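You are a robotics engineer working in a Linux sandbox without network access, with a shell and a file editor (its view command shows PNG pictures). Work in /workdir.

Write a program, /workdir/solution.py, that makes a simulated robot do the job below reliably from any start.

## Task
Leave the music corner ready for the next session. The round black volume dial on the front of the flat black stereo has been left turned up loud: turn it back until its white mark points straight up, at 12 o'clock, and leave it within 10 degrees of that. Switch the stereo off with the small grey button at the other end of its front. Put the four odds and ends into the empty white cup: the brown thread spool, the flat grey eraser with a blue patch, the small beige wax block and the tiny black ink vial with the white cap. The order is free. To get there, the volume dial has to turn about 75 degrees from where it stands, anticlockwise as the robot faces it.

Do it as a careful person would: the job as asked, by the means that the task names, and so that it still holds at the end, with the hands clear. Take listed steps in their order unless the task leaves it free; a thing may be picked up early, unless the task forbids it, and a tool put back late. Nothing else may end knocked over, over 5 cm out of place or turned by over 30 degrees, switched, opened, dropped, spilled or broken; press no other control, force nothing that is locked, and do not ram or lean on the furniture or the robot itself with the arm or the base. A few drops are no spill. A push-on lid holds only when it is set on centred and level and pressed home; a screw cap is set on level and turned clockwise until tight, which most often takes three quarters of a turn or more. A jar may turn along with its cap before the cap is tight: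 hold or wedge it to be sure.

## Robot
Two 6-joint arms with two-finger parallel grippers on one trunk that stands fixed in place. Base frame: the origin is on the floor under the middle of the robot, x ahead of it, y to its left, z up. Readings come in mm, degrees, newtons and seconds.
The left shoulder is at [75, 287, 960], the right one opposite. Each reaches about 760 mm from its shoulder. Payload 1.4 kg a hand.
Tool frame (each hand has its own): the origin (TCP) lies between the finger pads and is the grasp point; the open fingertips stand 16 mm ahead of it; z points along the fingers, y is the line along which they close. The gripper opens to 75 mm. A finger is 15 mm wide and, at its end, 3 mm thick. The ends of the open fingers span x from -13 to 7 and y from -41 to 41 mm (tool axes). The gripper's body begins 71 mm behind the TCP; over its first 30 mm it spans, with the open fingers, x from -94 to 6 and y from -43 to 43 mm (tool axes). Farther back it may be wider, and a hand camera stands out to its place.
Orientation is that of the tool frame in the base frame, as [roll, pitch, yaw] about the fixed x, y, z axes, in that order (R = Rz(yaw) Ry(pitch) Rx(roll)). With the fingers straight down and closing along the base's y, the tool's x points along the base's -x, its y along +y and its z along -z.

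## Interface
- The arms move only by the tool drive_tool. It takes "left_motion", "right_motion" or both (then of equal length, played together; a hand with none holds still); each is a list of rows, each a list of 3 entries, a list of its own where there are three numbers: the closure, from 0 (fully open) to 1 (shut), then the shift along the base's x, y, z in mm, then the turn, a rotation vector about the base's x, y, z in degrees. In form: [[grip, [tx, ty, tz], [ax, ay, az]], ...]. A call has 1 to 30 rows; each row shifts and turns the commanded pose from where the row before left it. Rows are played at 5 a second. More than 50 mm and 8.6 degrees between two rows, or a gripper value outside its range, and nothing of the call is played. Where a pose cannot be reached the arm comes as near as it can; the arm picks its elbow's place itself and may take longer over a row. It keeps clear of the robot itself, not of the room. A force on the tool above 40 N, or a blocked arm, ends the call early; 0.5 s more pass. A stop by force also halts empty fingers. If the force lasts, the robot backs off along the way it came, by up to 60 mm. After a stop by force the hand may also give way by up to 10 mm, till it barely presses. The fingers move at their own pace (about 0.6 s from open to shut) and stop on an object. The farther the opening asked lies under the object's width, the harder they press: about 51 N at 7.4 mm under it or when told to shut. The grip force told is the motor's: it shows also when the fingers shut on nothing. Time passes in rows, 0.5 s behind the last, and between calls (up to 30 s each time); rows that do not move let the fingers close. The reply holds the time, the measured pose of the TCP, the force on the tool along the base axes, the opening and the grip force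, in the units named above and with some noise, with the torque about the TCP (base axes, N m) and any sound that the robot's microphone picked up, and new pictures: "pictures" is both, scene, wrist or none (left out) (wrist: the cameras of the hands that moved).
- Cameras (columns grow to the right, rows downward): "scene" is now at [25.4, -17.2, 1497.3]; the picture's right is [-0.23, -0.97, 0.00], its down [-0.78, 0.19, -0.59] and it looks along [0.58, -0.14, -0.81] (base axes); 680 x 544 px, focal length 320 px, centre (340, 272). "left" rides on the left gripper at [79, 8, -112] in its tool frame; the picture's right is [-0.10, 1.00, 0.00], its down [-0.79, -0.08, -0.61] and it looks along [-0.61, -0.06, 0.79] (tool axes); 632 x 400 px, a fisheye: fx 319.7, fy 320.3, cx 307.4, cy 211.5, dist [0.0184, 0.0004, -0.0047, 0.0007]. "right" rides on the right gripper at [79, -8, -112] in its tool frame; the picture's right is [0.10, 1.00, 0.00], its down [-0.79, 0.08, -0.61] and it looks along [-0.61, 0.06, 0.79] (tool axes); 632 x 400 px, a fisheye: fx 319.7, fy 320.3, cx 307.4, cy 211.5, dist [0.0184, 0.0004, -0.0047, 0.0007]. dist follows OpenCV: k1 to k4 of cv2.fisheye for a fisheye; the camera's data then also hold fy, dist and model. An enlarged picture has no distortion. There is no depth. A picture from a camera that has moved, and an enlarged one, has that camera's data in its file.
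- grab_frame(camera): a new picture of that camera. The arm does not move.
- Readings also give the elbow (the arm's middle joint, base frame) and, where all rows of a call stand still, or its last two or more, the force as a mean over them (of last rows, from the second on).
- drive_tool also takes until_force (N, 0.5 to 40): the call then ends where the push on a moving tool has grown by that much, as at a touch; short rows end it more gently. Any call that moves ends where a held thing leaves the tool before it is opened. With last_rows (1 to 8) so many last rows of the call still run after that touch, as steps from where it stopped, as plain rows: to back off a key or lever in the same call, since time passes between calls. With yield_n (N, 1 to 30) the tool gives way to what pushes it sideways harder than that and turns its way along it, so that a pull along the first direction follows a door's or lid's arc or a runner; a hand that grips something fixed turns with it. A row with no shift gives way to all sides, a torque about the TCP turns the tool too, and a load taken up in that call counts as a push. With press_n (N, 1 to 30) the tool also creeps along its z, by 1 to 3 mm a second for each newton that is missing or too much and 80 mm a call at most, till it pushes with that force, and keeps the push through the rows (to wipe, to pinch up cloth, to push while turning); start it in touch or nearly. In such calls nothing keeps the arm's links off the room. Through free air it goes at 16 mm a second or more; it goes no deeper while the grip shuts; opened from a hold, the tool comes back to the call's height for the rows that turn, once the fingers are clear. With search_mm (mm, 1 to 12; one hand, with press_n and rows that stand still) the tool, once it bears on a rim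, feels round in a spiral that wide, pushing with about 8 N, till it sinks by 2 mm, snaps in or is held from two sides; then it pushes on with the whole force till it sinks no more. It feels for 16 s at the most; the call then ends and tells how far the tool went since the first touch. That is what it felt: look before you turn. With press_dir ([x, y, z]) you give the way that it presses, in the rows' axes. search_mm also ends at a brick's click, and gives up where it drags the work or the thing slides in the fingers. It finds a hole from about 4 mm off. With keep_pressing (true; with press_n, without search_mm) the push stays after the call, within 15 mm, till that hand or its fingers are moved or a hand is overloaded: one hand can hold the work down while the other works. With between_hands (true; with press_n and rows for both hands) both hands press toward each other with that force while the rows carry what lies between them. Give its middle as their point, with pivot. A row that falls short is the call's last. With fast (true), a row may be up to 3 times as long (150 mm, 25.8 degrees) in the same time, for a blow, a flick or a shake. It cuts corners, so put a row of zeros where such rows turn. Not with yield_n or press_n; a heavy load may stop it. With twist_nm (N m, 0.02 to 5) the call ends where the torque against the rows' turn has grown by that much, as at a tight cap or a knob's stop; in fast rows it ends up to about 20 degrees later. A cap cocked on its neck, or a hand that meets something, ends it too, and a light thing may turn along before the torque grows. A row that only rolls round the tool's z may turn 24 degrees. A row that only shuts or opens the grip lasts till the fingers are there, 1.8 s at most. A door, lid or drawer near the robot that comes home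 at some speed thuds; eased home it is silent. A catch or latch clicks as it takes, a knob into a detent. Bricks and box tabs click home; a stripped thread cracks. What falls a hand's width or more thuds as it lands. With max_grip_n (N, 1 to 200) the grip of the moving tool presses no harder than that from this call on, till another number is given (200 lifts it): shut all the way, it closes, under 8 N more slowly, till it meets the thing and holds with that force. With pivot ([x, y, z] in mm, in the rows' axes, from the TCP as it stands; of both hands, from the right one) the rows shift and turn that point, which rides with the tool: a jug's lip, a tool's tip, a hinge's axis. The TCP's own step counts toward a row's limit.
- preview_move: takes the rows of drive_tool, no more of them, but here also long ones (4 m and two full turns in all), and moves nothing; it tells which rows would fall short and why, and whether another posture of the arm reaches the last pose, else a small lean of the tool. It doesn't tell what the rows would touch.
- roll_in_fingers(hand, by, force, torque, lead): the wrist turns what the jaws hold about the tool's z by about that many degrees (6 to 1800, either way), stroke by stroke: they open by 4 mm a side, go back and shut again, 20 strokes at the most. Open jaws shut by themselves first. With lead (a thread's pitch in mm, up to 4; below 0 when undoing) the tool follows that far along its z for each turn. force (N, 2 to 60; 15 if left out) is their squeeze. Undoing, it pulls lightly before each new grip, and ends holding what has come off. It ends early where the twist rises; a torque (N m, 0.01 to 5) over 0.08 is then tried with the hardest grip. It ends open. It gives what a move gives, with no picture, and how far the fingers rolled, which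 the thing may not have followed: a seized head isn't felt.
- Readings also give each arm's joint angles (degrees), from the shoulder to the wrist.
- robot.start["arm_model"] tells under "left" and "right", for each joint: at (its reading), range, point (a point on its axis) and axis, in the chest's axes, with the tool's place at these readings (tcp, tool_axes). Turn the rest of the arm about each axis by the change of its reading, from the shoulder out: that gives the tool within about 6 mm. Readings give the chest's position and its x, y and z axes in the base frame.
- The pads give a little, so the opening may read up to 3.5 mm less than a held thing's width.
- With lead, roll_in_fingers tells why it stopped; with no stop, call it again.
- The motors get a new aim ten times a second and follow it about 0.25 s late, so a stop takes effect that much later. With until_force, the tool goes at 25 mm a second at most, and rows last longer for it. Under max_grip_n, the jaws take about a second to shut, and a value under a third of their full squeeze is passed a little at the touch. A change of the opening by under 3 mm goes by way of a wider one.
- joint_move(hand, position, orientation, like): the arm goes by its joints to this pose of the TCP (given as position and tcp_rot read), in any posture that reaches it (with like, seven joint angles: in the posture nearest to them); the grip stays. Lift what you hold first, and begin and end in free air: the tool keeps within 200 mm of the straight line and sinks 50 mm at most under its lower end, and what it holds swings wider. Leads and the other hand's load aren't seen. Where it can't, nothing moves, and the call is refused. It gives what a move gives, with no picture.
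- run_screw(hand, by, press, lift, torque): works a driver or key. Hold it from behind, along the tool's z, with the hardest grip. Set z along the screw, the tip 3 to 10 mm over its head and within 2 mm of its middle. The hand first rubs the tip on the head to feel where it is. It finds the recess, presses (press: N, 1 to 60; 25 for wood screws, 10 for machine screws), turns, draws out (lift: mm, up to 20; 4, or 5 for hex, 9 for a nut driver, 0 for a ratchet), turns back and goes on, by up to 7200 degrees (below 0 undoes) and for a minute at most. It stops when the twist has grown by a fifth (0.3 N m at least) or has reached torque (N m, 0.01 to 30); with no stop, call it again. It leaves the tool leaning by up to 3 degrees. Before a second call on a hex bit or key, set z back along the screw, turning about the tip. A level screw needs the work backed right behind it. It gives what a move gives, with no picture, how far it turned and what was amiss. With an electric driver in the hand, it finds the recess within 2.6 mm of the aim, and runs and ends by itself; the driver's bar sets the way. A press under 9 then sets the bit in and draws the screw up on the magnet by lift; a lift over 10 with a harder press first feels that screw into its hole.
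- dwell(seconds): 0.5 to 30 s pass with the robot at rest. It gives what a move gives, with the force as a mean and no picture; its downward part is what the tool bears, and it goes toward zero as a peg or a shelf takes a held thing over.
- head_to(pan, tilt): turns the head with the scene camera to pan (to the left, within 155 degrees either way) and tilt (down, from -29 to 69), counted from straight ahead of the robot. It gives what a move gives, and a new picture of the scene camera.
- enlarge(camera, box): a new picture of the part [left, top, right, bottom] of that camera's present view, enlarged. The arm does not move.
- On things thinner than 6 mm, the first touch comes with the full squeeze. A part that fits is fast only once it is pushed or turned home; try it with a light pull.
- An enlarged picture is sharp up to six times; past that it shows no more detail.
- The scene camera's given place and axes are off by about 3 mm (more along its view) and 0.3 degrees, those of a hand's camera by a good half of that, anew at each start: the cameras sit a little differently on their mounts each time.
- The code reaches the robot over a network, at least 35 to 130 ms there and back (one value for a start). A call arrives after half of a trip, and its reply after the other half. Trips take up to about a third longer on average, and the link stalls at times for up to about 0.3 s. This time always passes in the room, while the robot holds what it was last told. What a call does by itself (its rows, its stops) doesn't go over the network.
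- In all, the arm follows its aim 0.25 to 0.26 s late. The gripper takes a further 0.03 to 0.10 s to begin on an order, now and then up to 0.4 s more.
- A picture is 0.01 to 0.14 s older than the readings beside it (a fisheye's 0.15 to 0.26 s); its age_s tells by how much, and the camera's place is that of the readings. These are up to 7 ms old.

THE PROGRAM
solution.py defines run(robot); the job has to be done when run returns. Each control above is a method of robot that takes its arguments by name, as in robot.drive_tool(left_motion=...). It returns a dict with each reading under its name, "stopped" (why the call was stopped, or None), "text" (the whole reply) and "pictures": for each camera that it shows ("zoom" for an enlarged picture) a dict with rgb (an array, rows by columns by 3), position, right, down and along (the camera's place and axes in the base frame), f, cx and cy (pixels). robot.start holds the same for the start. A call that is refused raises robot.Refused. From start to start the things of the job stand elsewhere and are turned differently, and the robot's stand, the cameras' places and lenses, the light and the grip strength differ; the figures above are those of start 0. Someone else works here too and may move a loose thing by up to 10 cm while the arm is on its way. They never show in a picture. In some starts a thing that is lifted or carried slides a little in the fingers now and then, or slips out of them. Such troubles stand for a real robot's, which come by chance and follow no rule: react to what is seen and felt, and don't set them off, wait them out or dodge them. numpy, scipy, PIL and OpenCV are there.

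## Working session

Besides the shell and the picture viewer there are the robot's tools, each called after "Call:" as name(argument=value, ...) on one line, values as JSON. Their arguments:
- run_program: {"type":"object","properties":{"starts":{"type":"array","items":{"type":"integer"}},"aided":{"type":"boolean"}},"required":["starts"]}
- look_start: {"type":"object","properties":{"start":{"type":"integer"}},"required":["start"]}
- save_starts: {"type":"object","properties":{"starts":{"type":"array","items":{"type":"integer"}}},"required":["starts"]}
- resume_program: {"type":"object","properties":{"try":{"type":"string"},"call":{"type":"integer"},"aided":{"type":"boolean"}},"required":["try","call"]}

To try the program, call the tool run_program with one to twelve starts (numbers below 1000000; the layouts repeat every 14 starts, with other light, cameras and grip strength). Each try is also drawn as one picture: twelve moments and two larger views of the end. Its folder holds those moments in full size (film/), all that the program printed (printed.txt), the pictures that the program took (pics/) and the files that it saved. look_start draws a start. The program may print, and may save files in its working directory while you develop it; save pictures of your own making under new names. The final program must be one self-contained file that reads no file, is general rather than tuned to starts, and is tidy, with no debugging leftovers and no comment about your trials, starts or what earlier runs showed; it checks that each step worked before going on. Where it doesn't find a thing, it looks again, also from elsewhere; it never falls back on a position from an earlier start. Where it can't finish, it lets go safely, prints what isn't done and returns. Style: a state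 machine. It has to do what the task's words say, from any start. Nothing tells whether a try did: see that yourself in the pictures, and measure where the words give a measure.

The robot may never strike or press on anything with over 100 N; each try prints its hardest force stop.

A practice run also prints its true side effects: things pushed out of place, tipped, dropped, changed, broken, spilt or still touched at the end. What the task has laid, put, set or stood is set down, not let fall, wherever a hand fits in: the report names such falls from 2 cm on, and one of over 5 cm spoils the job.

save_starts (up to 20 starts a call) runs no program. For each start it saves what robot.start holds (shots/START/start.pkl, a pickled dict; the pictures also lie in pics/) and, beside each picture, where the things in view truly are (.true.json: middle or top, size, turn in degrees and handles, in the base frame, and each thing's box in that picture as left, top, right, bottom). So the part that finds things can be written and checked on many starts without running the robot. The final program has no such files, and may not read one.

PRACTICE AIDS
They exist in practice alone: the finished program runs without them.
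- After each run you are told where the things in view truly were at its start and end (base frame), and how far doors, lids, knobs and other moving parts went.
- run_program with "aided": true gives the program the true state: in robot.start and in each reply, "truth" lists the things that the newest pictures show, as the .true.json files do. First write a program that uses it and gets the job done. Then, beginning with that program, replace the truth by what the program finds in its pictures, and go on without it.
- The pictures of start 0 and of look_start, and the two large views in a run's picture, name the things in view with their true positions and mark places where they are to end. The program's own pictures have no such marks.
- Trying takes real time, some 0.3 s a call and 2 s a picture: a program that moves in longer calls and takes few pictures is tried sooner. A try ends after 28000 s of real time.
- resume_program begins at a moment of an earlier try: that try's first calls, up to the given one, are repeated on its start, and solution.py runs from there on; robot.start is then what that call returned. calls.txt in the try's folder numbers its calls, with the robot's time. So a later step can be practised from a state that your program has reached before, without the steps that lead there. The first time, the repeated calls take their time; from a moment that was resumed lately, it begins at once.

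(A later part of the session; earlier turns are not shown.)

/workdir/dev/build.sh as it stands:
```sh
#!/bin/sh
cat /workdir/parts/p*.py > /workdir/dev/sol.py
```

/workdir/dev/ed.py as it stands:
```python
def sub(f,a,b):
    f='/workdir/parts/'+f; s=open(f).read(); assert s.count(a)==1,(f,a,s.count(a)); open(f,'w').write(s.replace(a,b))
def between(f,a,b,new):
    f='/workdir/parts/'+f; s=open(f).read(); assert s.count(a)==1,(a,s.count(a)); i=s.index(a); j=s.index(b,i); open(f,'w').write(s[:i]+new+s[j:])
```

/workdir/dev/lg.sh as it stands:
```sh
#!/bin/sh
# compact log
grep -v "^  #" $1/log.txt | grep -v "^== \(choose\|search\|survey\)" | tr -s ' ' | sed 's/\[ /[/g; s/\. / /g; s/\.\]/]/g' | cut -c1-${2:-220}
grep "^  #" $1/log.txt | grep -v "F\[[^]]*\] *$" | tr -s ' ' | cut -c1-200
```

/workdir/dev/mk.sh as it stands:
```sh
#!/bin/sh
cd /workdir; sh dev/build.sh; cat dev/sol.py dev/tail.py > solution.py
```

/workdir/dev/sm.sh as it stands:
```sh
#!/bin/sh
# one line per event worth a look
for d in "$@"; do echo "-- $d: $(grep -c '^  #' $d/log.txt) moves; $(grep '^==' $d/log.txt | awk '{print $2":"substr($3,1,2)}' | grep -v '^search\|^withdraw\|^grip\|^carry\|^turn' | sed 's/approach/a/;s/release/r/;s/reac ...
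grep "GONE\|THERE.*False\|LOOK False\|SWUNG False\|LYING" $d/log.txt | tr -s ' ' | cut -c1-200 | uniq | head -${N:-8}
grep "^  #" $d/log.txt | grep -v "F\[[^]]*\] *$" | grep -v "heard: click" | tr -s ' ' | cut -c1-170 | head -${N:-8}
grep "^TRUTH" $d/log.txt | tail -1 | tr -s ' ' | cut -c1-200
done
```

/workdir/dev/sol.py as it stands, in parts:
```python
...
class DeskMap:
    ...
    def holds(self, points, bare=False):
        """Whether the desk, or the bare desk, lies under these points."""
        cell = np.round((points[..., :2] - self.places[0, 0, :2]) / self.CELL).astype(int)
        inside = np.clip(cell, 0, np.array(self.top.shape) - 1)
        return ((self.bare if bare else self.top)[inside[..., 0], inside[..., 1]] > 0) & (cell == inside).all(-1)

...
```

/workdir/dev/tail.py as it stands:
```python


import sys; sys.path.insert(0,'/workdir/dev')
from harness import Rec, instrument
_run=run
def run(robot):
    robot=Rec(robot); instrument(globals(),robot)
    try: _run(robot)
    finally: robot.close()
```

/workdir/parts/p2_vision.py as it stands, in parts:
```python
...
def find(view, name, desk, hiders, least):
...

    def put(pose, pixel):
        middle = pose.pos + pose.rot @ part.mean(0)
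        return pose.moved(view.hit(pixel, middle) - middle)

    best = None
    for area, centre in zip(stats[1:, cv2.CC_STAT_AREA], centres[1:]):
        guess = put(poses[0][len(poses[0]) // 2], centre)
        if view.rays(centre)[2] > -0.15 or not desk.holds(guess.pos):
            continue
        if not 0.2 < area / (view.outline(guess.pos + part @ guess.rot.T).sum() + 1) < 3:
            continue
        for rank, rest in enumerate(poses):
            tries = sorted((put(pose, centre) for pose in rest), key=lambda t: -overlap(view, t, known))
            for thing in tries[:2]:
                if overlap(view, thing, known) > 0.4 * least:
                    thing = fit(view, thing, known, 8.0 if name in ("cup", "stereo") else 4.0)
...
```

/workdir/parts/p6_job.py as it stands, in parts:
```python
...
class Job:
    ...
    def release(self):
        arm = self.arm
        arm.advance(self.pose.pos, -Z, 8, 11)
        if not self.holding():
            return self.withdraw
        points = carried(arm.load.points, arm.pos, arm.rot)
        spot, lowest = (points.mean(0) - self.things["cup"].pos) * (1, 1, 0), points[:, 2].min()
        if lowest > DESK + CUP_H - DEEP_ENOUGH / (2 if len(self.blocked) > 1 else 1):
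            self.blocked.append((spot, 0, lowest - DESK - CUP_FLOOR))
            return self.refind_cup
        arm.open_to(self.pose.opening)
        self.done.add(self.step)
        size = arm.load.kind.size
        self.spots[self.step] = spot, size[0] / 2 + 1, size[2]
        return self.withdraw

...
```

View /workdir/dev/o.png

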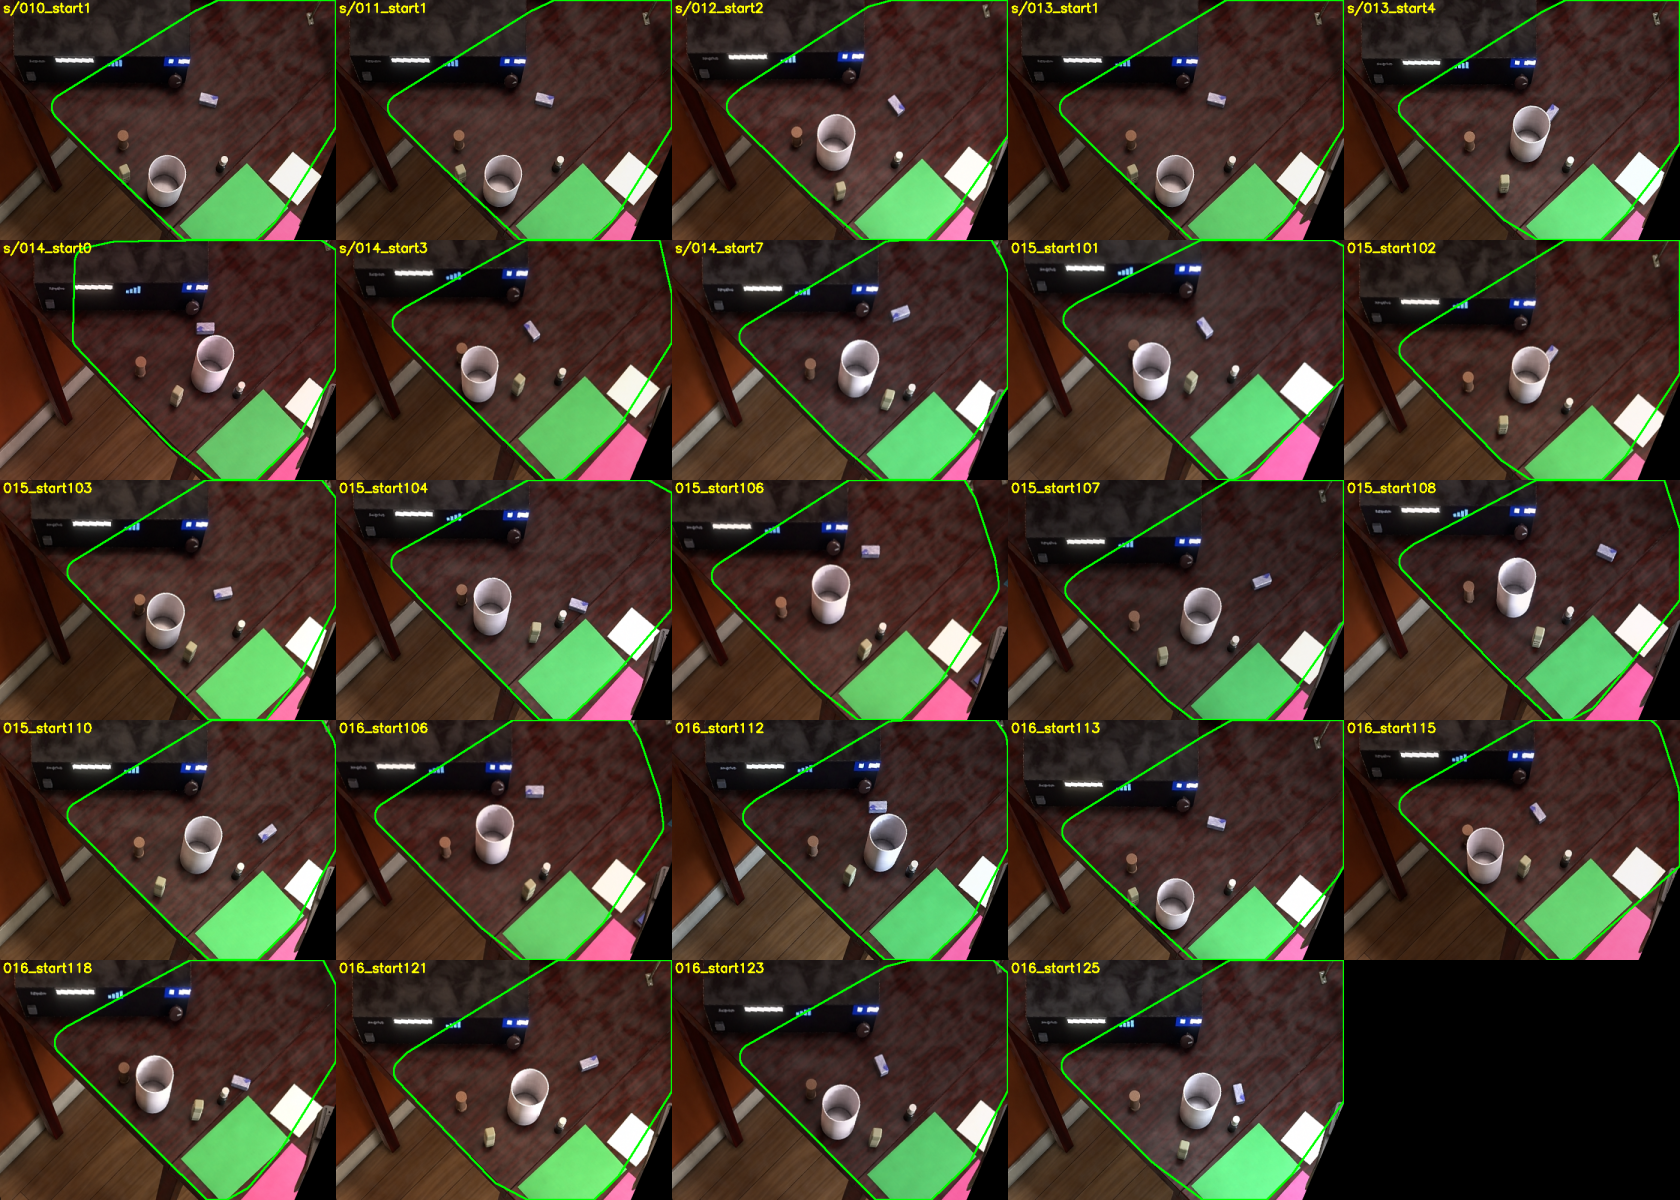

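```bash
cd /workdir/dev; python3 - <<'E'
from ed import *
sub('p2_vision.py','not desk.holds(guess.pos):','not desk.holds(guess.points).any():')
E
sh build.sh; cd ..; for s in 106 115 123; do echo "--- $s"; sh dev/lg.sh runs/016_start$s 260 | awk '/approach.*eraser|eraser.*approach/{p=1} /reach_dial/{p=0} p' | head -48; done | cut -c1-260 | head -120; cat dev/harness.py | head -120
```

```text
--- 106
PLAN eraser approach right [708.1 -175.7 777.2] [5 48 0] gap 17 open 73 
== approach eraser call 124
LOOK True [0.9 3.1 -1.7] [-1.9 -4.3 -10.4]
THERE eraser True 0.95 [0.5 0.2] (T[713 -175 766])
LOOK True [0.8 3.1 -1.8] [-1.4 -4.4 -10.8]
THERE eraser True 0.92 [1.5 0 ] (T[713 -175 766])
SETTLED [0.3 -0 0.7]
== grip eraser call 134
ADVANCED miss [0 0.5 -0.5] lag [3.5 -0.3 13 ] 
== carry eraser call 139
PLAN plan_place right [581.6 -71.5 834 ] [24 50 0] gap 46 open 52 above 53
LOOK True [0.8 3.3 -1.6] [-1.5 -7.3 -12.8]
THERE cup True 0.92 [1.2 1 ] (T[580 -72 796])
LOOK True [0.7 3.2 -1.6] [-0.6 -7 -12.6]
THERE cup True 0.94 [-1.8 -0.2] (T[580 -72 796])
SETTLED [0.5 -0.2 3.7]
== release eraser call 147
ADVANCED miss [-0.8 -0 0.7] lag [1 -1.2 6.8] eraser[585 -70 825] t1 [819.0, 831.0] cup[580 -72 796] t0 [760.0, 832.0] 
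== refind_cup eraser call 152
== carry eraser call 155
PLAN plan_place right [582.6 -71.6 834.5] [24 50 0] gap 47 open 52 above 54
LOOK True [0.8 3.2 -1.6] [-1.7 -6.7 -11.9]
THERE cup True 0.87 [2.2 2.8] (T[580 -72 796])
LOOK True [0.7 3.3 -1.7] [-0.8 -7.1 -12.4]
THERE cup True 0.93 [-2.8 -0.5] (T[580 -72 796])
SETTLED [0.2 -0.2 0.9]
== release eraser call 164
ADVANCED miss [-0 0.7 0.2] lag [-0.6 -0.1 7.4] eraser[585 -71 825] t2 [819.0, 832.0] cup[580 -72 796] t0 [760.0, 832.0] 
== refind_cup eraser call 168
== carry eraser call 171
PLAN plan_place right [582.4 -71.8 834.6] [24 50 0] gap 47 open 52 above 54
LOOK True [0.8 3.2 -1.6] [-1.4 -6.5 -11.9]
THERE cup True 0.87 [-1.2 1 ] (T[580 -72 796])
LOOK True [0.8 3.2 -1.6] [-1.1 -6.8 -12.4]
THERE cup True 0.95 [-2.8 0 ] (T[580 -72 796])
SETTLED [0.6 -0.1 4.3]
== release eraser call 179
ADVANCED miss [0.1 -0.2 -3.4] lag [0.9 -0.9 6.7] eraser[586 -71 819] t9 [811.0, 827.0] cup[580 -72 796] t0 [760.0, 832.0] 
== withdraw eraser call 186
SURVEY stereo[718 88]0.68 dial[706 -82]0.51 cup[580 -72]0.82 angle 75.2 ['eraser', 'spool', 'vial', 'wax']
TRUTH cup(T[580 -72 796]) wax(T[562 -81 787]) spool(T[582 -62 782]) vial(T[597 -84 781]) eraser(T[587 -68 807] t3) dial(T[705 -83 786] now 75.0)
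PLAN dial shift_cup False [10.2 13.7 0 ]
== shift_cup dial call 192
LOOK True [0.7 3.1 -1.3] [-2.6 -6.8 -6.9]
THERE cup True 0.93 [-1.2 -0.5] (T[580 -72 796])
LOOK True [0.6 3.1 -1.3] [-2.8 -7 -6.8]
THERE cup True 0.92 [-0.8 -0.5] (T[580 -72 796])
SETTLED [0.8 -0.9 5.3]
--- 115
PLAN eraser approach right [656.7 -168.4 777.7] [25 44 0] gap 28 open 50 
== approach eraser call 129
LOOK True [1.5 -0.7 -0.9] [-8.2 3.7 2.7]
THERE eraser True 0.92 [-0.8 3 ] (T[667 -166 766])
LOOK True [1.5 -0.6 -1 ] [-8 4.1 3.2]
THERE eraser True 0.90 [0.8 4 ] (T[667 -166 766])
SETTLED [0.8 -1.2 6.2]
== grip eraser call 138
ADVANCED miss [1.1 -0.1 0 ] lag [3.9 -2.5 8.5] 
== carry eraser call 142
PLAN plan_place right [532.3 -30.9 828.7] [30 46 0] gap 44 open 28 above 47
LOOK True [1.3 -0.8 -1 ] [-7.3 4.2 3.7]
THERE cup True 0.96 [0.8 1.5] (T[534 -34 796])
LOOK True [1.4 -1 -0.9] [-7.4 3.8 3.8]
THERE cup True 0.95 [-1.5 0 ] (T[534 -34 796])
SETTLED [1.5 1 5.5]
== release eraser call 149
ADVANCED miss [8.2 3.6 14.2] lag [13 8 21.1] eraser[546 -29 833] t5 [824.0, 841.0] cup[534 -34 796] t0 [760.0, 832.0] 
== refind_cup eraser call 155
== carry eraser call 158
PLAN plan_place right [529.4 -33.9 828.7] [30 46 0] gap 45 open 28 above 47
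LOOK True [1.3 -0.9 -0.9] [-7.6 3.4 4.3]
THERE cup True 0.96 [1.5 2.2] (T[534 -34 796])
LOOK True [1.3 -0.9 -0.9] [-7.7 3.5 3.9]
THERE cup True 0.96 [0.2 1 ] (T[534 -34 796])
SETTLED [0.2 0.2 6.8]
== release eraser call 165
ADVANCED miss [8.1 4.5 13.9] lag [12.4 7.5 21.3] eraser[545 -31 832] t5 [824.0, 840.0] cup[534 -34 796] t0 [760.0, 832.0] 
== refind_cup eraser call 171
== carry eraser call 174
PLAN plan_place right [529.5 -33.9 828.7] [30 46 0] gap 45 open 28 above 47
LOOK True [1.3 -0.9 -1 ] [-7.7 3.3 4.2]
THERE cup True 0.95 [1.2 2.5] (T[534 -34 796])
LOOK True [1.4 -0.9 -0.9] [-7.6 3.8 4.2]
THERE cup True 0.95 [-0.5 0.8] (T[534 -34 796])
SETTLED [-0.2 0.7 2.1]
== release eraser call 182
ADVANCED miss [5.4 2.8 12.9] lag [7.5 4.6 17.9] eraser[541 -32 831] t4 [823.0, 838.0] cup[535 -34 796] t0 [760.0, 832.0] 
== withdraw eraser call 188
SURVEY stereo[744 51]0.69 dial[733 -115]0.54 cup[530 -33]0.86 angle 74.9 ['eraser', 'spool', 'vial', 'wax']
TRUTH cup(T[535 -34 796]) wax(T[512 -42 788] t1) spool(T[554 -27 777] t90) vial(T[540 -43 800] t31) eraser(T[534 -25 807] t74) dial(T[741 -118 786] now 75.0)
--- 123
PLAN eraser approach right [626.3 -204.7 778.7] [22 32 0] gap 33 open 50 
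== approach eraser call 122
LOOK True [-2.2 -0.9 0.3] [-4.1 -5.5 1 ]
THERE eraser True 0.96 [-0.8 0.5] (T[634 -202 766])
LOOK True [-2.3 -0.8 0.2] [-3.3 -6.3 0.2]
THERE eraser True 0.95 [0.2 1 ] (T[634 -202 766])
SETTLED [1.2 -1.3 5.4]
== grip eraser call 131
ADVANCED miss [-0.4 0.2 -0.6] lag [3 -1.1 8.8] 
== carry eraser call 135
PLAN plan_place right [490.1 -97.7 827.9] [25 34 0] gap 53 open 28 above 47
LOOK True [-2.3 -0.3 0.2] [-5.1 -2.9 -0.6]
THERE cup True 0.94 [-1.5 -0.8] (T[496 -95 796])
LOOK True [-2.4 -0.3 0 ] [-5.2 -1.8 -0.5]
THERE cup True 0.92 [-0.8 0 ] (T[496 -95 796])
SETTLED [0.4 -0.3 1 ]
== release eraser call 144
ADVANCED miss [9.9 4.3 6.9] lag [14 8.2 21.3] eraser[510 -90 819] t5 [811.0, 828.0] cup[497 -95 796] t0 [760.0, 832.0] 
== refind_cup eraser call 150
== carry eraser call 153
PLAN plan_place right [490.2 -97.5 827.9] [25 34 0] gap 53 open 28 above 47
LOOK True [-2.4 -0.3 0.1] [-5.6 -3.1 -0.3]
THERE cup True 0.94 [-0.8 -0.8] (T[497 -95 796])
LOOK True [-2.3 -0.2 0.2] [-4.7 -3.7 -0.2]
THERE cup True 0.92 [0.2 0 ] (T[497 -95 796])
SETTLED [1.4 -0.7 2.6]
== release eraser call 161
ADVANCED miss [9 5.5 7.7] lag [14 6.5 20.4] eraser[510 -89 819] t5 [811.0, 827.0] cup[497 -95 796] t0 [760.0, 832.0] 
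# dev only: records calls
import sys, pickle, time
import numpy as np
np.set_printoptions(precision=1,suppress=True,linewidth=220)
class Rec:
    def __init__(s,robot):
        s._r=robot; s.start=robot.start; s.Refused=robot.Refused; s.n=0; s.calls=[]; s.truth={}; s.f=open('log.txt','w')
        s._t(robot.start)
    def _t(s,r):
        for t in r.get('truth') or []: s.truth[t['name']]=t
    def log(s,*a): print(*a,file=s.f,flush=True)
    def __getattr__(s,name):
        def call(**k):
            r=getattr(s._r,name)(**k); s.n+=1; s._t(r)
            q={a:b for a,b in r.items() if a!='pictures'}; s.calls.append((name,k,q))
            extra=[l for l in r.get('text','').split('\n') if (':' not in l or 'heard' in l or 'reach' in l)]
            for h in ('left','right'):
                if h+'_motion' in k:
                    rows=k[h+'_motion']
                    s.log(f"  #{s.n} {h[0]} n{len(rows)} g{rows[-1][0]:.2f} d{np.sum([x[1] for x in rows],0)} -> {np.array(r[h+'_position'])} w{r[h+'_opening']} G{r[h+'_grasp_force']} F{np.array(r[h+'_ft_force'])}",r['stopped'] or '',*extra)
            return r
        return call
    def close(s): pickle.dump(s.calls,open('calls.pkl','wb')); s.f.close()
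NM={'cup':'mixing cup','wax':'wax block','spool':'thread spool','vial':'ink vial','eraser':'eraser','dial':'volume dial','button':'stereo power button'}
def peek(s,side,name):
    if not s.truth: return ''
    s.truth.pop(NM[name],None); s.grab_frame(camera=side)
    return ' '.join(f"{n}{np.array(t['centre'])} t{t.get('tilt')} {t.get('foot_top_z')} {t.get('now','')}" for n in (name,'cup') for t in [s.truth.get(NM[n])] if t)
Rec.peek=peek
_orig={}
def instrument(G,robot):
    log=robot.log; Job,Arm=G['Job'],G['Arm']; rotvec=G['rotvec']
    def wrap(owner,name,after,before=None):
        get=(lambda:owner[name]) if isinstance(owner,dict) else (lambda:getattr(owner,name))
        f=_orig.setdefault((id(owner),name),get())
        def g(*a,**k):
            b=before(*a,**k) if before else None
            r=f(*a,**k); after(r,b,*a,**k); return r
        g.__name__=name
        if isinstance(owner,dict): owner[name]=g
        else: setattr(owner,name,g)
    def ang(R): return np.array([G['heading'](np.cross(R[:,1],[0,0,1])),np.degrees(np.arccos(-R[2,2])),np.degrees(np.arcsin(R[2,1]))]).round()
    def tr(n):
        t=robot.truth.get(NM.get(n)); return '' if not t else f"(T{np.array(t['centre']).astype(int)}"+(f" t{t['tilt']}" if t.get('tilt') else '')+(f" now {t['now']}" if 'now' in t else '')+')'
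    def sv(r,b,j):
        log('SURVEY',*[f'{n}{t.pos[:2].round()}{t.score:.2f}'+('' if t.upright else 'LYING') for n,t in j.things.items() if n not in('case','button')],'angle',j.angle and round(j.angle,1),sorted(j.done))
        if robot.truth: log('TRUTH',*[n+tr(n) for n in NM if n!='button'])
    wrap(Job,'survey',sv)
    wrap(Arm,'look',lambda r,b,a,*x:log('LOOK',r[1],rotvec(a.bend),a.offset))
    last={}
    wrap(G,'fit',lambda r,b,*a,**k:last.update(fit=r))
    wrap(Job,'sight',lambda r,b,j,n:log('THERE',n,'hidden' if 'fit' not in last else '%s %.2f %s'%(r is not None and r is not j.things[n],last['fit'].score,(last['fit'].pos-b)[:2]),'GONE' if r is None else '',tr(n)),lambda j,n:(last.clear(),j.things[n].pos.copy())[1])
    wrap(Job,'plan',lambda r,b,j:log('PLAN',j.step,r.__name__,r.__name__!='shift_cup' and j.pose and f'{j.arm.side} {j.pose.pos} {ang(j.pose.rot)} gap {j.pose.gap:.0f} open {j.pose.opening:.0f}',j.shift if r.__name__=='shift_cup' else ''))
    for n in ('plan_place',):
        wrap(G,n,lambda r,b,a,*x,n=n:log('PLAN',n,a.side,r and f'{r.pos} {ang(r.rot)} gap {r.gap:.0f} open {r.opening:.0f}'+(f" above {G['carried'](a.load.points,r.pos,r.rot)[:,2].min()-764:.0f}" if n=='plan_place' else '')))
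    wrap(Arm,'advance',lambda r,b,a,pos,*x:log('ADVANCED miss',a.pos-pos,'lag',a.read[0]-a.aim[0],robot.peek(a.side,robot.job.step) if a.load else ''))
    wrap(Arm,'settle',lambda r,b,a,pos,*x,**k:log('SETTLED',a.pos-pos))
    wrap(Arm,'swing',lambda r,b,a,*x:log('SWUNG',r,'off',a.pos-robot.job.pose.pos,'rot',rotvec(a.rot@robot.job.pose.rot.T),'w',a.opening,robot.peek(a.side,'dial').split(' cup')[0].split()[-1:]))
    wrap(Job,'__init__',lambda r,b,j,*x:setattr(robot,'job',j))
    for n in 'postpone shift_cup approach grip carry release refind_cup put_back withdraw reach_dial turn_dial press recover finish search'.split():
        wrap(Job,n,lambda *a:None,lambda j,n=n:log('==',n,j.step,'call',robot.n))
    wrap(G,'displays_lit',lambda r,b,*a:None)
```

```bash
cd /workdir/dev; python3 - <<'E'
from ed import *
sub('p6_job.py','(2 if len(self.blocked) > 1 else 1)','(2 if self.blocked else 1)')
E
sh mk.sh
```

```text
(no output)
```

Call:
run_program(starts=[113,127,128,130,131,133,136,138], aided=true)

```text
start 113: the program ran to its end; ended at 356 s after 258 calls; force stops 0; side effects: none; picture: runs/017_start113/film.png
truly, at the start (base frame, mm): thread spool middle [530.0, 7.0, 778.0], turned -45.0 degrees; mixing cup middle [419.0, -93.0, 796.0], turned -135.0 degrees; eraser middle [640.0, -203.0, 766.0], turned 166.0 degrees; wax block middle [445.0, 4.0, 783.0], turned -66.0 degrees; ink vial middle [474.0, -233.0, 777.0], turned -45.0 degrees; volume dial middle [670.0, -118.0, 786.0], turned to 75.0 degrees (shut -120.0, open 120.0); stereo power button middle [679.0, 227.0, 786.0], slid to -0.0 (shut 0.0, open 4.0); craft foam sheet middle [354.0, -269.0, 761.0]; vial cap middle [474.0, -233.0, 793.0], turned -45.0 degrees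; craft foam sheet middle [233.0, -389.0, 761.0]; blank pulpboard coaster middle [449.0, -421.0, 761.0], turned -40.0 degrees; ink pad middle [368.0, -495.0, 767.0], turned -45.0 degrees
truly, at the end (base frame, mm): thread spool middle [425.0, -79.0, 782.0], turned 1.0 degrees; mixing cup middle [420.0, -94.0, 796.0], turned -136.0 degrees; eraser middle [432.0, -88.0, 810.0], turned 114.0 degrees; wax block middle [406.0, -103.0, 787.0], turned -145.0 degrees; ink vial middle [436.0, -104.0, 781.0], turned -83.0 degrees; volume dial middle [670.0, -118.0, 786.0], turned to 1.4 degrees (shut -120.0, open 120.0); stereo power button middle [679.0, 227.0, 786.0], slid to -0.0 (shut 0.0, open 4.0); craft foam sheet middle [233.0, -389.0, 761.0]; craft foam sheet middle [354.0, -269.0, 761.0]; ink pad middle [368.0, -495.0, 767.0], turned -45.0 degrees; rubber stamp middle [318.0, -551.0, 799.0], turned -35.0 degrees; blank pulpboard coaster middle [449.0, -421.0, 761.0], turned -40.0 degrees; vial cap middle [436.0, -104.0, 797.0], turned -83.0 degrees; baren middle [4.0, -527.0, 790.0], turned -45.0 degrees; paper sheet middle [196.0, -660.0, 760.0]; paint bottle middle [535.0, -592.0, 1091.0], turned -26.0 degrees
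truly, parts that move: volume dial turns from -120 (shut) to 120 (open) degrees: 75 at the start, 1.4 to 75 on the way, 1.4 at the end; stereo power button slides from 0 (shut) to 4 (open) mm: -0 at the start, -0 to 1.6 on the way, -0 at the end; left hutch drawer slides from 0 (shut) to 130 (open) mm: 0 at the start, 0 to 0 on the way, 0 at the end
The music corner is ready.

start 127: the program ran to its end; ended at 359 s after 256 calls; force stops 0; side effects: none; picture: runs/017_start127/film.png
truly, at the start (base frame, mm): thread spool middle [530.0, 7.0, 778.0], turned -45.0 degrees; mixing cup middle [419.0, -93.0, 796.0], turned -135.0 degrees; eraser middle [640.0, -203.0, 766.0], turned 166.0 degrees; wax block middle [445.0, 4.0, 783.0], turned -66.0 degrees; ink vial middle [474.0, -233.0, 777.0], turned -45.0 degrees; volume dial middle [670.0, -118.0, 786.0], turned to 75.0 degrees (shut -120.0, open 120.0); stereo power button middle [679.0, 227.0, 786.0], slid to -0.0 (shut 0.0, open 4.0); craft foam sheet middle [354.0, -269.0, 761.0]; vial cap middle [474.0, -233.0, 793.0], turned -45.0 degrees; craft foam sheet middle [233.0, -389.0, 761.0]; blank pulpboard coaster middle [449.0, -421.0, 761.0], turned -40.0 degrees; ink pad middle [368.0, -495.0, 767.0], turned -45.0 degrees
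truly, at the end (base frame, mm): thread spool middle [422.0, -76.0, 782.0], turned -5.0 degrees; mixing cup middle [420.0, -94.0, 796.0], turned -137.0 degrees; eraser middle [430.0, -88.0, 807.0], turned 119.0 degrees; wax block middle [401.0, -105.0, 787.0], turned -151.0 degrees; ink vial middle [434.0, -104.0, 781.0], turned -84.0 degrees; volume dial middle [670.0, -118.0, 786.0], turned to 0.6 degrees (shut -120.0, open 120.0); stereo power button middle [679.0, 227.0, 786.0], slid to -0.0 (shut 0.0, open 4.0); craft foam sheet middle [233.0, -389.0, 761.0]; craft foam sheet middle [354.0, -269.0, 761.0]; ink pad middle [368.0, -495.0, 767.0], turned -45.0 degrees; rubber stamp middle [318.0, -551.0, 799.0], turned -35.0 degrees; blank pulpboard coaster middle [449.0, -421.0, 761.0], turned -40.0 degrees; baren middle [4.0, -527.0, 790.0], turned -45.0 degrees; vial cap middle [434.0, -104.0, 797.0], turned -84.0 degrees; paper sheet middle [196.0, -660.0, 760.0]; paint bottle middle [535.0, -592.0, 1091.0], turned -26.0 degrees
truly, parts that move: volume dial turns from -120 (shut) to 120 (open) degrees: 75 at the start, 0.6 to 75 on the way, 0.6 at the end; stereo power button slides from 0 (shut) to 4 (open) mm: -0 at the start, -0 to 1.6 on the way, -0 at the end; left hutch drawer slides from 0 (shut) to 130 (open) mm: 0 at the start, 0 to 0 on the way, 0 at the end
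The music corner is ready.

start 128: the program ran to its end; ended at 320 s after 230 calls; force stops 0; side effects: none; picture: runs/017_start128/film.png
truly, at the start (base frame, mm): thread spool middle [530.0, 7.0, 778.0], turned -45.0 degrees; mixing cup middle [501.0, -82.0, 796.0], turned 143.0 degrees; eraser middle [614.0, -235.0, 766.0], turned 127.0 degrees; wax block middle [397.0, -95.0, 783.0], turned 15.0 degrees; ink vial middle [474.0, -233.0, 777.0], turned -45.0 degrees; volume dial middle [670.0, -118.0, 786.0], turned to 75.0 degrees (shut -120.0, open 120.0); stereo power button middle [679.0, 227.0, 786.0], slid to -0.0 (shut 0.0, open 4.0); craft foam sheet middle [354.0, -269.0, 761.0]; vial cap middle [474.0, -233.0, 793.0], turned -45.0 degrees; craft foam sheet middle [233.0, -389.0, 761.0]; blank pulpboard coaster middle [449.0, -421.0, 761.0], turned -40.0 degrees; ink pad middle [368.0, -495.0, 767.0], turned -45.0 degrees
truly, at the end (base frame, mm): thread spool middle [506.0, -67.0, 782.0], turned -23.0 degrees; mixing cup middle [500.0, -81.0, 796.0], turned 143.0 degrees; eraser middle [508.0, -84.0, 813.0], turned 106.0 degrees; wax block middle [482.0, -90.0, 787.0], turned 20.0 degrees; volume dial middle [670.0, -118.0, 786.0], turned to 4.4 degrees (shut -120.0, open 120.0); stereo power button middle [679.0, 227.0, 786.0], slid to -0.0 (shut 0.0, open 4.0); craft foam sheet middle [233.0, -389.0, 761.0]; craft foam sheet middle [354.0, -269.0, 761.0]; ink pad middle [368.0, -495.0, 767.0], turned -45.0 degrees; rubber stamp middle [318.0, -551.0, 799.0], turned -35.0 degrees; blank pulpboard coaster middle [449.0, -421.0, 761.0], turned -40.0 degrees; baren middle [4.0, -527.0, 790.0], turned -45.0 degrees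; paper sheet middle [196.0, -660.0, 760.0]; paint bottle middle [535.0, -592.0, 1091.0], turned -26.0 degrees; paint bottle middle [587.0, -550.0, 945.0], turned -17.0 degrees; bottle cap middle [587.0, -550.0, 1019.0], turned -17.0 degrees
truly, parts that move: volume dial turns from -120 (shut) to 120 (open) degrees: 75 at the start, 4.4 to 75 on the way, 4.4 at the end; stereo power button slides from 0 (shut) to 4 (open) mm: -0 at the start, -0 to 3.6 on the way, -0 at the end; left hutch drawer slides from 0 (shut) to 130 (open) mm: 0 at the start, 0 to 0 on the way, 0 at the end
The music corner is ready.

start 130: the program ran to its end; ended at 374 s after 278 calls; force stops 0; side effects: none; picture: runs/017_start130/film.png
truly, at the start (base frame, mm): thread spool middle [530.0, 7.0, 778.0], turned -45.0 degrees; mixing cup middle [532.0, -134.0, 796.0], turned -44.0 degrees; eraser middle [605.0, -192.0, 766.0], turned -127.0 degrees; wax block middle [424.0, -76.0, 783.0], turned -87.0 degrees; ink vial middle [474.0, -233.0, 777.0], turned -45.0 degrees; volume dial middle [670.0, -118.0, 786.0], turned to 75.0 degrees (shut -120.0, open 120.0); craft foam sheet middle [354.0, -269.0, 761.0]; vial cap middle [474.0, -233.0, 793.0], turned -45.0 degrees; craft foam sheet middle [233.0, -389.0, 761.0]; blank pulpboard coaster middle [449.0, -421.0, 761.0], turned -40.0 degrees; ink pad middle [368.0, -495.0, 767.0], turned -45.0 degrees; rubber stamp middle [318.0, -551.0, 799.0], turned -35.0 degrees
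truly, at the end (base frame, mm): thread spool middle [540.0, -150.0, 782.0], turned -37.0 degrees; mixing cup middle [535.0, -171.0, 796.0], turned -46.0 degrees; eraser middle [544.0, -169.0, 810.0], turned -73.0 degrees; wax block middle [513.0, -181.0, 787.0], turned -71.0 degrees; ink vial middle [549.0, -182.0, 781.0], turned -95.0 degrees; volume dial middle [670.0, -118.0, 786.0], turned to 5.4 degrees (shut -120.0, open 120.0); stereo power button middle [679.0, 227.0, 786.0], slid to -0.0 (shut 0.0, open 4.0); craft foam sheet middle [233.0, -389.0, 761.0]; craft foam sheet middle [354.0, -269.0, 761.0]; ink pad middle [368.0, -495.0, 767.0], turned -45.0 degrees; rubber stamp middle [318.0, -551.0, 799.0], turned -35.0 degrees; blank pulpboard coaster middle [449.0, -421.0, 761.0], turned -40.0 degrees; baren middle [4.0, -527.0, 790.0], turned -45.0 degrees; paper sheet middle [196.0, -660.0, 760.0]; vial cap middle [549.0, -182.0, 797.0], turned -95.0 degrees; paint bottle middle [587.0, -550.0, 945.0], turned -17.0 degrees
truly, parts that move: volume dial turns from -120 (shut) to 120 (open) degrees: 75 at the start, 5.4 to 75 on the way, 5.4 at the end; stereo power button slides from 0 (shut) to 4 (open) mm: -0 at the start, -0 to 3.8 on the way, -0 at the end; left hutch drawer slides from 0 (shut) to 130 (open) mm: 0 at the start, 0 to 0 on the way, 0 at the end
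The music corner is ready.

start 131: the program ran to its end; ended at 330 s after 257 calls; force stops 0; side effects: none; picture: runs/017_start131/film.png
truly, at the start (base frame, mm): thread spool middle [566.0, -28.0, 778.0], turned -45.0 degrees; mixing cup middle [511.0, -85.0, 796.0], turned -118.0 degrees; eraser middle [603.0, -232.0, 766.0], turned 12.0 degrees; wax block middle [450.0, -148.0, 783.0], turned -35.0 degrees; ink vial middle [509.0, -268.0, 777.0], turned -45.0 degrees; volume dial middle [706.0, -153.0, 786.0], turned to 75.0 degrees (shut -120.0, open 120.0); stereo power button middle [714.0, 192.0, 786.0], slid to -0.0 (shut 0.0, open 4.0); craft foam sheet middle [389.0, -304.0, 761.0]; vial cap middle [509.0, -269.0, 793.0], turned -45.0 degrees; craft foam sheet middle [269.0, -424.0, 761.0]; blank pulpboard coaster middle [485.0, -456.0, 761.0], turned -40.0 degrees
truly, at the end (base frame, mm): thread spool middle [516.0, -66.0, 782.0], turned -16.0 degrees; mixing cup middle [512.0, -85.0, 796.0], turned -117.0 degrees; eraser middle [516.0, -84.0, 807.0], turned 26.0 degrees; wax block middle [492.0, -97.0, 787.0], turned -65.0 degrees; ink vial middle [531.0, -95.0, 781.0], turned -83.0 degrees; volume dial middle [706.0, -153.0, 786.0], turned to 1.7 degrees (shut -120.0, open 120.0); stereo power button middle [714.0, 192.0, 786.0], slid to -0.0 (shut 0.0, open 4.0); craft foam sheet middle [269.0, -424.0, 761.0]; craft foam sheet middle [389.0, -304.0, 761.0]; ink pad middle [403.0, -530.0, 767.0], turned -45.0 degrees; rubber stamp middle [354.0, -587.0, 799.0], turned -35.0 degrees; blank pulpboard coaster middle [485.0, -456.0, 761.0], turned -40.0 degrees; baren middle [39.0, -562.0, 790.0], turned -45.0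 degrees; paper sheet middle [232.0, -695.0, 760.0]; paint bottle middle [570.0, -628.0, 1091.0], turned -26.0 degrees; paint bottle middle [622.0, -585.0, 945.0], turned -17.0 degrees
truly, parts that move: volume dial turns from -120 (shut) to 120 (open) degrees: 75 at the start, 1.7 to 75.7 on the way, 1.7 at the end; stereo power button slides from 0 (shut) to 4 (open) mm: -0 at the start, -0 to 2.8 on the way, -0 at the end; left hutch drawer slides from 0 (shut) to 130 (open) mm: 0 at the start, 0 to 0 on the way, 0 at the end
The music corner is ready.

start 133: the program ran to its end; ended at 435 s after 321 calls; force stops 0; side effects: none; picture: runs/017_start133/film.png
truly, at the start (base frame, mm): thread spool middle [566.0, -28.0, 778.0], turned -45.0 degrees; mixing cup middle [549.0, -139.0, 796.0], turned -84.0 degrees; eraser middle [712.0, -249.0, 766.0], turned 20.0 degrees; wax block middle [488.0, -213.0, 783.0], turned 76.0 degrees; ink vial middle [509.0, -268.0, 777.0], turned -45.0 degrees; volume dial middle [706.0, -153.0, 786.0], turned to 75.0 degrees (shut -120.0, open 120.0); stereo power button middle [714.0, 192.0, 786.0], slid to -0.0 (shut 0.0, open 4.0); craft foam sheet middle [389.0, -304.0, 761.0]; vial cap middle [509.0, -269.0, 793.0], turned -45.0 degrees; craft foam sheet middle [269.0, -424.0, 761.0]; blank pulpboard coaster middle [485.0, -456.0, 761.0], turned -40.0 degrees
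truly, at the end (base frame, mm): thread spool middle [601.0, -110.0, 782.0], turned -42.0 degrees; mixing cup middle [597.0, -135.0, 796.0], turned -71.0 degrees; eraser middle [595.0, -135.0, 809.0], turned 36.0 degrees; wax block middle [576.0, -143.0, 787.0], turned 109.0 degrees; ink vial middle [616.0, -135.0, 781.0], turned -66.0 degrees; volume dial middle [706.0, -153.0, 786.0], turned to 0.8 degrees (shut -120.0, open 120.0); stereo power button middle [714.0, 192.0, 786.0], slid to -0.0 (shut 0.0, open 4.0); craft foam sheet middle [269.0, -424.0, 761.0]; craft foam sheet middle [389.0, -304.0, 761.0]; ink pad middle [403.0, -530.0, 767.0], turned -45.0 degrees; rubber stamp middle [354.0, -587.0, 799.0], turned -35.0 degrees; blank pulpboard coaster middle [485.0, -456.0, 761.0], turned -40.0 degrees; baren middle [39.0, -562.0, 790.0], turned -45.0 degrees; paper sheet middle [232.0, -695.0, 760.0]; paint bottle middle [570.0, -628.0, 1091.0], turned -26.0 degrees; paint bottle middle [622.0, -585.0, 945.0], turned -17.0 degrees
truly, parts that move: volume dial turns from -120 (shut) to 120 (open) degrees: 75 at the start, -3.4 to 75 on the way, 0.8 at the end; stereo power button slides from 0 (shut) to 4 (open) mm: -0 at the start, -0 to 3 on the way, -0 at the end; left hutch drawer slides from 0 (shut) to 130 (open) mm: 0 at the start, 0 to 0 on the way, 0 at the end
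The music corner is ready.

start 136: the program ran to its end; ended at 382 s after 287 calls; force stops 0; side effects: none; picture: runs/017_start136/film.png
truly, at the start (base frame, mm): thread spool middle [601.0, 7.0, 778.0], turned -45.0 degrees; mixing cup middle [593.0, -102.0, 796.0], turned 144.0 degrees; eraser middle [709.0, -331.0, 766.0], turned 155.0 degrees; wax block middle [489.0, -159.0, 783.0], turned -102.0 degrees; ink vial middle [545.0, -233.0, 777.0], turned -45.0 degrees; volume dial middle [741.0, -118.0, 786.0], turned to 75.0 degrees (shut -120.0, open 120.0); craft foam sheet middle [424.0, -269.0, 761.0]; craft foam sheet middle [304.0, -389.0, 761.0]; vial cap middle [545.0, -233.0, 793.0], turned -45.0 degrees; blank pulpboard coaster middle [520.0, -421.0, 761.0], turned -40.0 degrees; ink pad middle [439.0, -495.0, 767.0], turned -45.0 degrees
truly, at the end (base frame, mm): thread spool middle [625.0, -68.0, 782.0], turned -23.0 degrees; mixing cup middle [630.0, -86.0, 796.0], turned 150.0 degrees; eraser middle [653.0, -82.0, 775.0], turned -54.0 degrees; wax block middle [611.0, -97.0, 787.0], turned -68.0 degrees; ink vial middle [638.0, -99.0, 775.0], turned 46.0 degrees; volume dial middle [741.0, -118.0, 786.0], turned to 2.5 degrees (shut -120.0, open 120.0); stereo power button middle [750.0, 227.0, 786.0], slid to -0.0 (shut 0.0, open 4.0); craft foam sheet middle [304.0, -389.0, 761.0]; craft foam sheet middle [424.0, -269.0, 761.0]; baren middle [74.0, -527.0, 790.0], turned -45.0 degrees; rubber stamp middle [389.0, -551.0, 799.0], turned -35.0 degrees; ink pad middle [439.0, -495.0, 767.0], turned -45.0 degrees; blank pulpboard coaster middle [520.0, -421.0, 761.0], turned -40.0 degrees; paper sheet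 middle [267.0, -660.0, 760.0]
truly, parts that move: volume dial turns from -120 (shut) to 120 (open) degrees: 75 at the start, 2.5 to 75 on the way, 2.5 at the end; stereo power button slides from 0 (shut) to 4 (open) mm: -0 at the start, -0 to 3.3 on the way, -0 at the end; left hutch drawer slides from 0 (shut) to 130 (open) mm: 0 at the start, 0 to 0 on the way, 0 at the end
The music corner is ready.

start 138: the program ran to its end; ended at 379 s after 283 calls; force stops 0; side effects: none; picture: runs/017_start138/film.png
truly, at the start (base frame, mm): thread spool middle [566.0, -28.0, 778.0], turned -45.0 degrees; mixing cup middle [555.0, -172.0, 796.0], turned 2.0 degrees; eraser middle [611.0, -343.0, 766.0], turned 38.0 degrees; wax block middle [467.0, -78.0, 783.0], turned 69.0 degrees; ink vial middle [509.0, -268.0, 777.0], turned -45.0 degrees; volume dial middle [706.0, -153.0, 786.0], turned to 75.0 degrees (shut -120.0, open 120.0); stereo power button middle [714.0, 192.0, 786.0], slid to -0.0 (shut 0.0, open 4.0); craft foam sheet middle [389.0, -304.0, 761.0]; vial cap middle [509.0, -269.0, 793.0], turned -45.0 degrees; craft foam sheet middle [269.0, -424.0, 761.0]; blank pulpboard coaster middle [485.0, -456.0, 761.0], turned -40.0 degrees; ink pad middle [403.0, -530.0, 767.0], turned -45.0 degrees
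truly, at the end (base frame, mm): thread spool middle [566.0, -197.0, 782.0], turned -10.0 degrees; mixing cup middle [556.0, -208.0, 796.0], turned 5.0 degrees; eraser middle [560.0, -209.0, 813.0], turned 105.0 degrees; wax block middle [537.0, -215.0, 787.0], turned 16.0 degrees; ink vial middle [568.0, -221.0, 781.0], turned -92.0 degrees; volume dial middle [706.0, -153.0, 786.0], turned to 1.1 degrees (shut -120.0, open 120.0); stereo power button middle [714.0, 192.0, 786.0], slid to -0.0 (shut 0.0, open 4.0); craft foam sheet middle [269.0, -424.0, 761.0]; craft foam sheet middle [389.0, -304.0, 761.0]; ink pad middle [403.0, -530.0, 767.0], turned -45.0 degrees; rubber stamp middle [354.0, -587.0, 799.0], turned -35.0 degrees; blank pulpboard coaster middle [485.0, -456.0, 761.0], turned -40.0 degrees; baren middle [39.0, -562.0, 790.0], turned -45.0 degrees; paper sheet middle [232.0, -695.0, 760.0]; paint bottle middle [570.0, -628.0, 1091.0], turned -26.0 degrees
truly, parts that move: volume dial turns from -120 (shut) to 120 (open) degrees: 75 at the start, 1.1 to 75 on the way, 1.1 at the end; stereo power button slides from 0 (shut) to 4 (open) mm: -0 at the start, -0 to 3.2 on the way, -0 at the end; left hutch drawer slides from 0 (shut) to 130 (open) mm: 0 at the start, 0 to 0 on the way, 0 at the end
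The music corner is ready.
```

```bash
cd /workdir; sh dev/sm.sh runs/017_*; sh dev/lg.sh runs/017_start133 200 | grep -v "^LOOK\|^SETTLED\|^SWUNG" | grep -B2 -A8 "== shift_cup" | cut -c1-200
```

```text
-- runs/017_start113: 167 moves; a:wa r:wa a:sp r:sp a:vi r:vi a:er r:er d:di d:di p:bu finish:bu 
LOOK False [-0.5 -1.7 5.9] [-11. -5.3 2.4]
LOOK False [ 0.4 0.6 -3.1] [-7. 4. 2.1]
TRUTH cup(T[420 -94 796]) wax(T[ 406 -103 787]) spool(T[425 -79 782]) vial(T[ 436 -104 781]) eraser(T[432 -88 810] t25) dial(T[ 670 -118 786] now 1.4)
-- runs/017_start127: 165 moves; a:wa r:wa a:sp r:sp a:vi r:vi a:er r:er d:di d:di p:bu finish:bu 
LOOK False [-0.9 -1.5 5.6] [ 1.1 -7. 1.7]
LOOK False [-0.1 1. -3.8] [-5.9 10.7 0.1]
TRUTH cup(T[420 -94 796]) wax(T[ 401 -105 787]) spool(T[422 -76 782]) vial(T[ 434 -104 781]) eraser(T[430 -88 807] t5) dial(T[ 670 -118 786] now 0.6)
-- runs/017_start128: 148 moves; a:wa r:wa a:sp r:sp a:vi r:vi a:er r:er d:di p:bu finish:bu 
LOOK False [0.7 0.8 0.3] [10.1 6. 2.1]
TRUTH cup(T[500 -81 796]) wax(T[482 -90 787]) spool(T[506 -67 782]) vial(T[522 -94 781]) eraser(T[508 -84 813] t16) dial(T[ 670 -118 786] now 4.4)
-- runs/017_start130: 181 moves; a:wa r:wa a:sp r:sp a:vi r:vi a:er r:er SH:di d:di d:di p:bu finish:bu 
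LOOK False [ 1.4 -0.3 0. ] [ 0.9 0.5 -2.4]
TRUTH cup(T[ 535 -171 796]) wax(T[ 513 -181 787]) spool(T[ 540 -150 782]) vial(T[ 549 -182 781]) eraser(T[ 544 -169 810] t17) dial(T[ 670 -118 786] now 5.4)
-- runs/017_start131: 166 moves; a:wa r:wa a:sp r:sp a:vi r:vi a:er r:er d:di d:di p:bu finish:bu 
LOOK False [3.2 3.7 1.5] [ 3.1 5.8 -8.1]
TRUTH cup(T[512 -85 796]) wax(T[492 -97 787]) spool(T[516 -66 782]) vial(T[531 -95 781]) eraser(T[516 -84 807] t4) dial(T[ 706 -153 786] now 1.7)
-- runs/017_start133: 209 moves; a:wa refind_cup:wa r:wa a:sp r:sp a:vi r:vi SH:er a:er r:er SH:di d:di d:di p:bu finish:bu 
THERE cup False 0.84 [ 62. -26.2] GONE (T[ 617 -165 796])
LOOK False [ 3.2 -0.8 5.5] [-3.7 -0.1 -5.2]
TRUTH cup(T[ 597 -135 796]) wax(T[ 576 -143 787]) spool(T[ 601 -110 782]) vial(T[ 616 -135 781]) eraser(T[ 595 -135 809] t51) dial(T[ 706 -153 786] now 0.8)
-- runs/017_start136: 185 moves; a:wa r:wa a:sp r:sp a:vi r:vi refind_cup:vi r:vi a:er r:er refind_cup:er r:er SH:di d:di p:bu finish:bu 
LOOK False [ 0.4 0.3 -2.1] [-4.8 6.7 5.9]
TRUTH cup(T[630 -86 796]) wax(T[611 -97 787]) spool(T[625 -68 782]) vial(T[638 -99 775] t97) eraser(T[653 -82 775] t90) dial(T[ 741 -118 786] now 2.5)
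-- runs/017_start138: 184 moves; a:wa r:wa a:sp r:sp a:vi r:vi a:er r:er SH:di d:di d:di p:bu finish:bu 
LOOK False [ 0.8 1.5 -0.4] [0.5 0.7 2.6]
TRUTH cup(T[ 556 -208 796]) wax(T[ 537 -215 787]) spool(T[ 566 -197 782]) vial(T[ 568 -221 781]) eraser(T[ 560 -209 813] t19) dial(T[ 706 -153 786] now 1.1)
TRUTH cup(T[617 -164 796]) wax(T[594 -169 787]) spool(T[618 -143 782]) vial(T[634 -183 781]) eraser(T[712 -249 766]) dial(T[706 -153 786] now 75.0)
PLAN eraser shift_cup False [-7.2 13.1 0 ]
== shift_cup eraser call 130
THERE cup True 0.91 [-1 -0.8] (T[617 -164 796])
THERE cup True 0.90 [-1 -1] (T[617 -164 796])
ADVANCED miss [-0.1 -0.1 0.3] lag [1 0.4 9 ] 
ADVANCED miss [1.9 0.5 1.9] lag [3.6 -1.9 7.7] 
== withdraw eraser call 152
SURVEY stereo[703 15]0.64 dial[693 -151]0.43 cup[596 -151]0.76 eraser[701 -248]0.81 angle 74.1 ['spool', 'vial', 'wax']
TRUTH cup(T[608 -153 796]) wax(T[587 -160 787]) spool(T[609 -130 782]) vial(T[623 -157 781]) eraser(T[712 -249 766]) dial(T[706 -153 786] now 75.0)
PLAN eraser approach right [695.3 -250 777.2] [17 48 0] gap 15 open 73 
--
TRUTH cup(T[608 -153 796]) wax(T[587 -160 788]) spool(T[609 -130 782]) vial(T[623 -157 781]) eraser(T[605 -154 811] t57) dial(T[706 -153 786] now 75.0)
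PLAN dial shift_cup False [-8.7 21.5 0 ]
== shift_cup dial call 192
THERE cup True 0.90 [-0.5 -0.8] (T[608 -153 796])
THERE cup True 0.88 [-0.2 -0.5] (T[608 -153 796])
ADVANCED miss [-0.2 -0.2 -0.9] lag [0.5 2.7 8.3] 
ADVANCED miss [0.7 0.2 1.9] lag [2.3 -3.3 7.8] 
== withdraw dial call 214
SURVEY stereo[702 17]0.64 dial[692 -151]0.48 cup[586 -133]0.79 angle 73.2 ['eraser', 'spool', 'vial', 'wax']
TRUTH cup(T[597 -135 796]) wax(T[576 -143 787]) spool(T[601 -110 782]) vial(T[616 -135 781]) eraser(T[595 -135 809] t51) dial(T[706 -153 786] now 75.0)
PLAN dial reach_dial right [683.6 -156.6 792.1] [7 56 36] gap 12 open 45 
```

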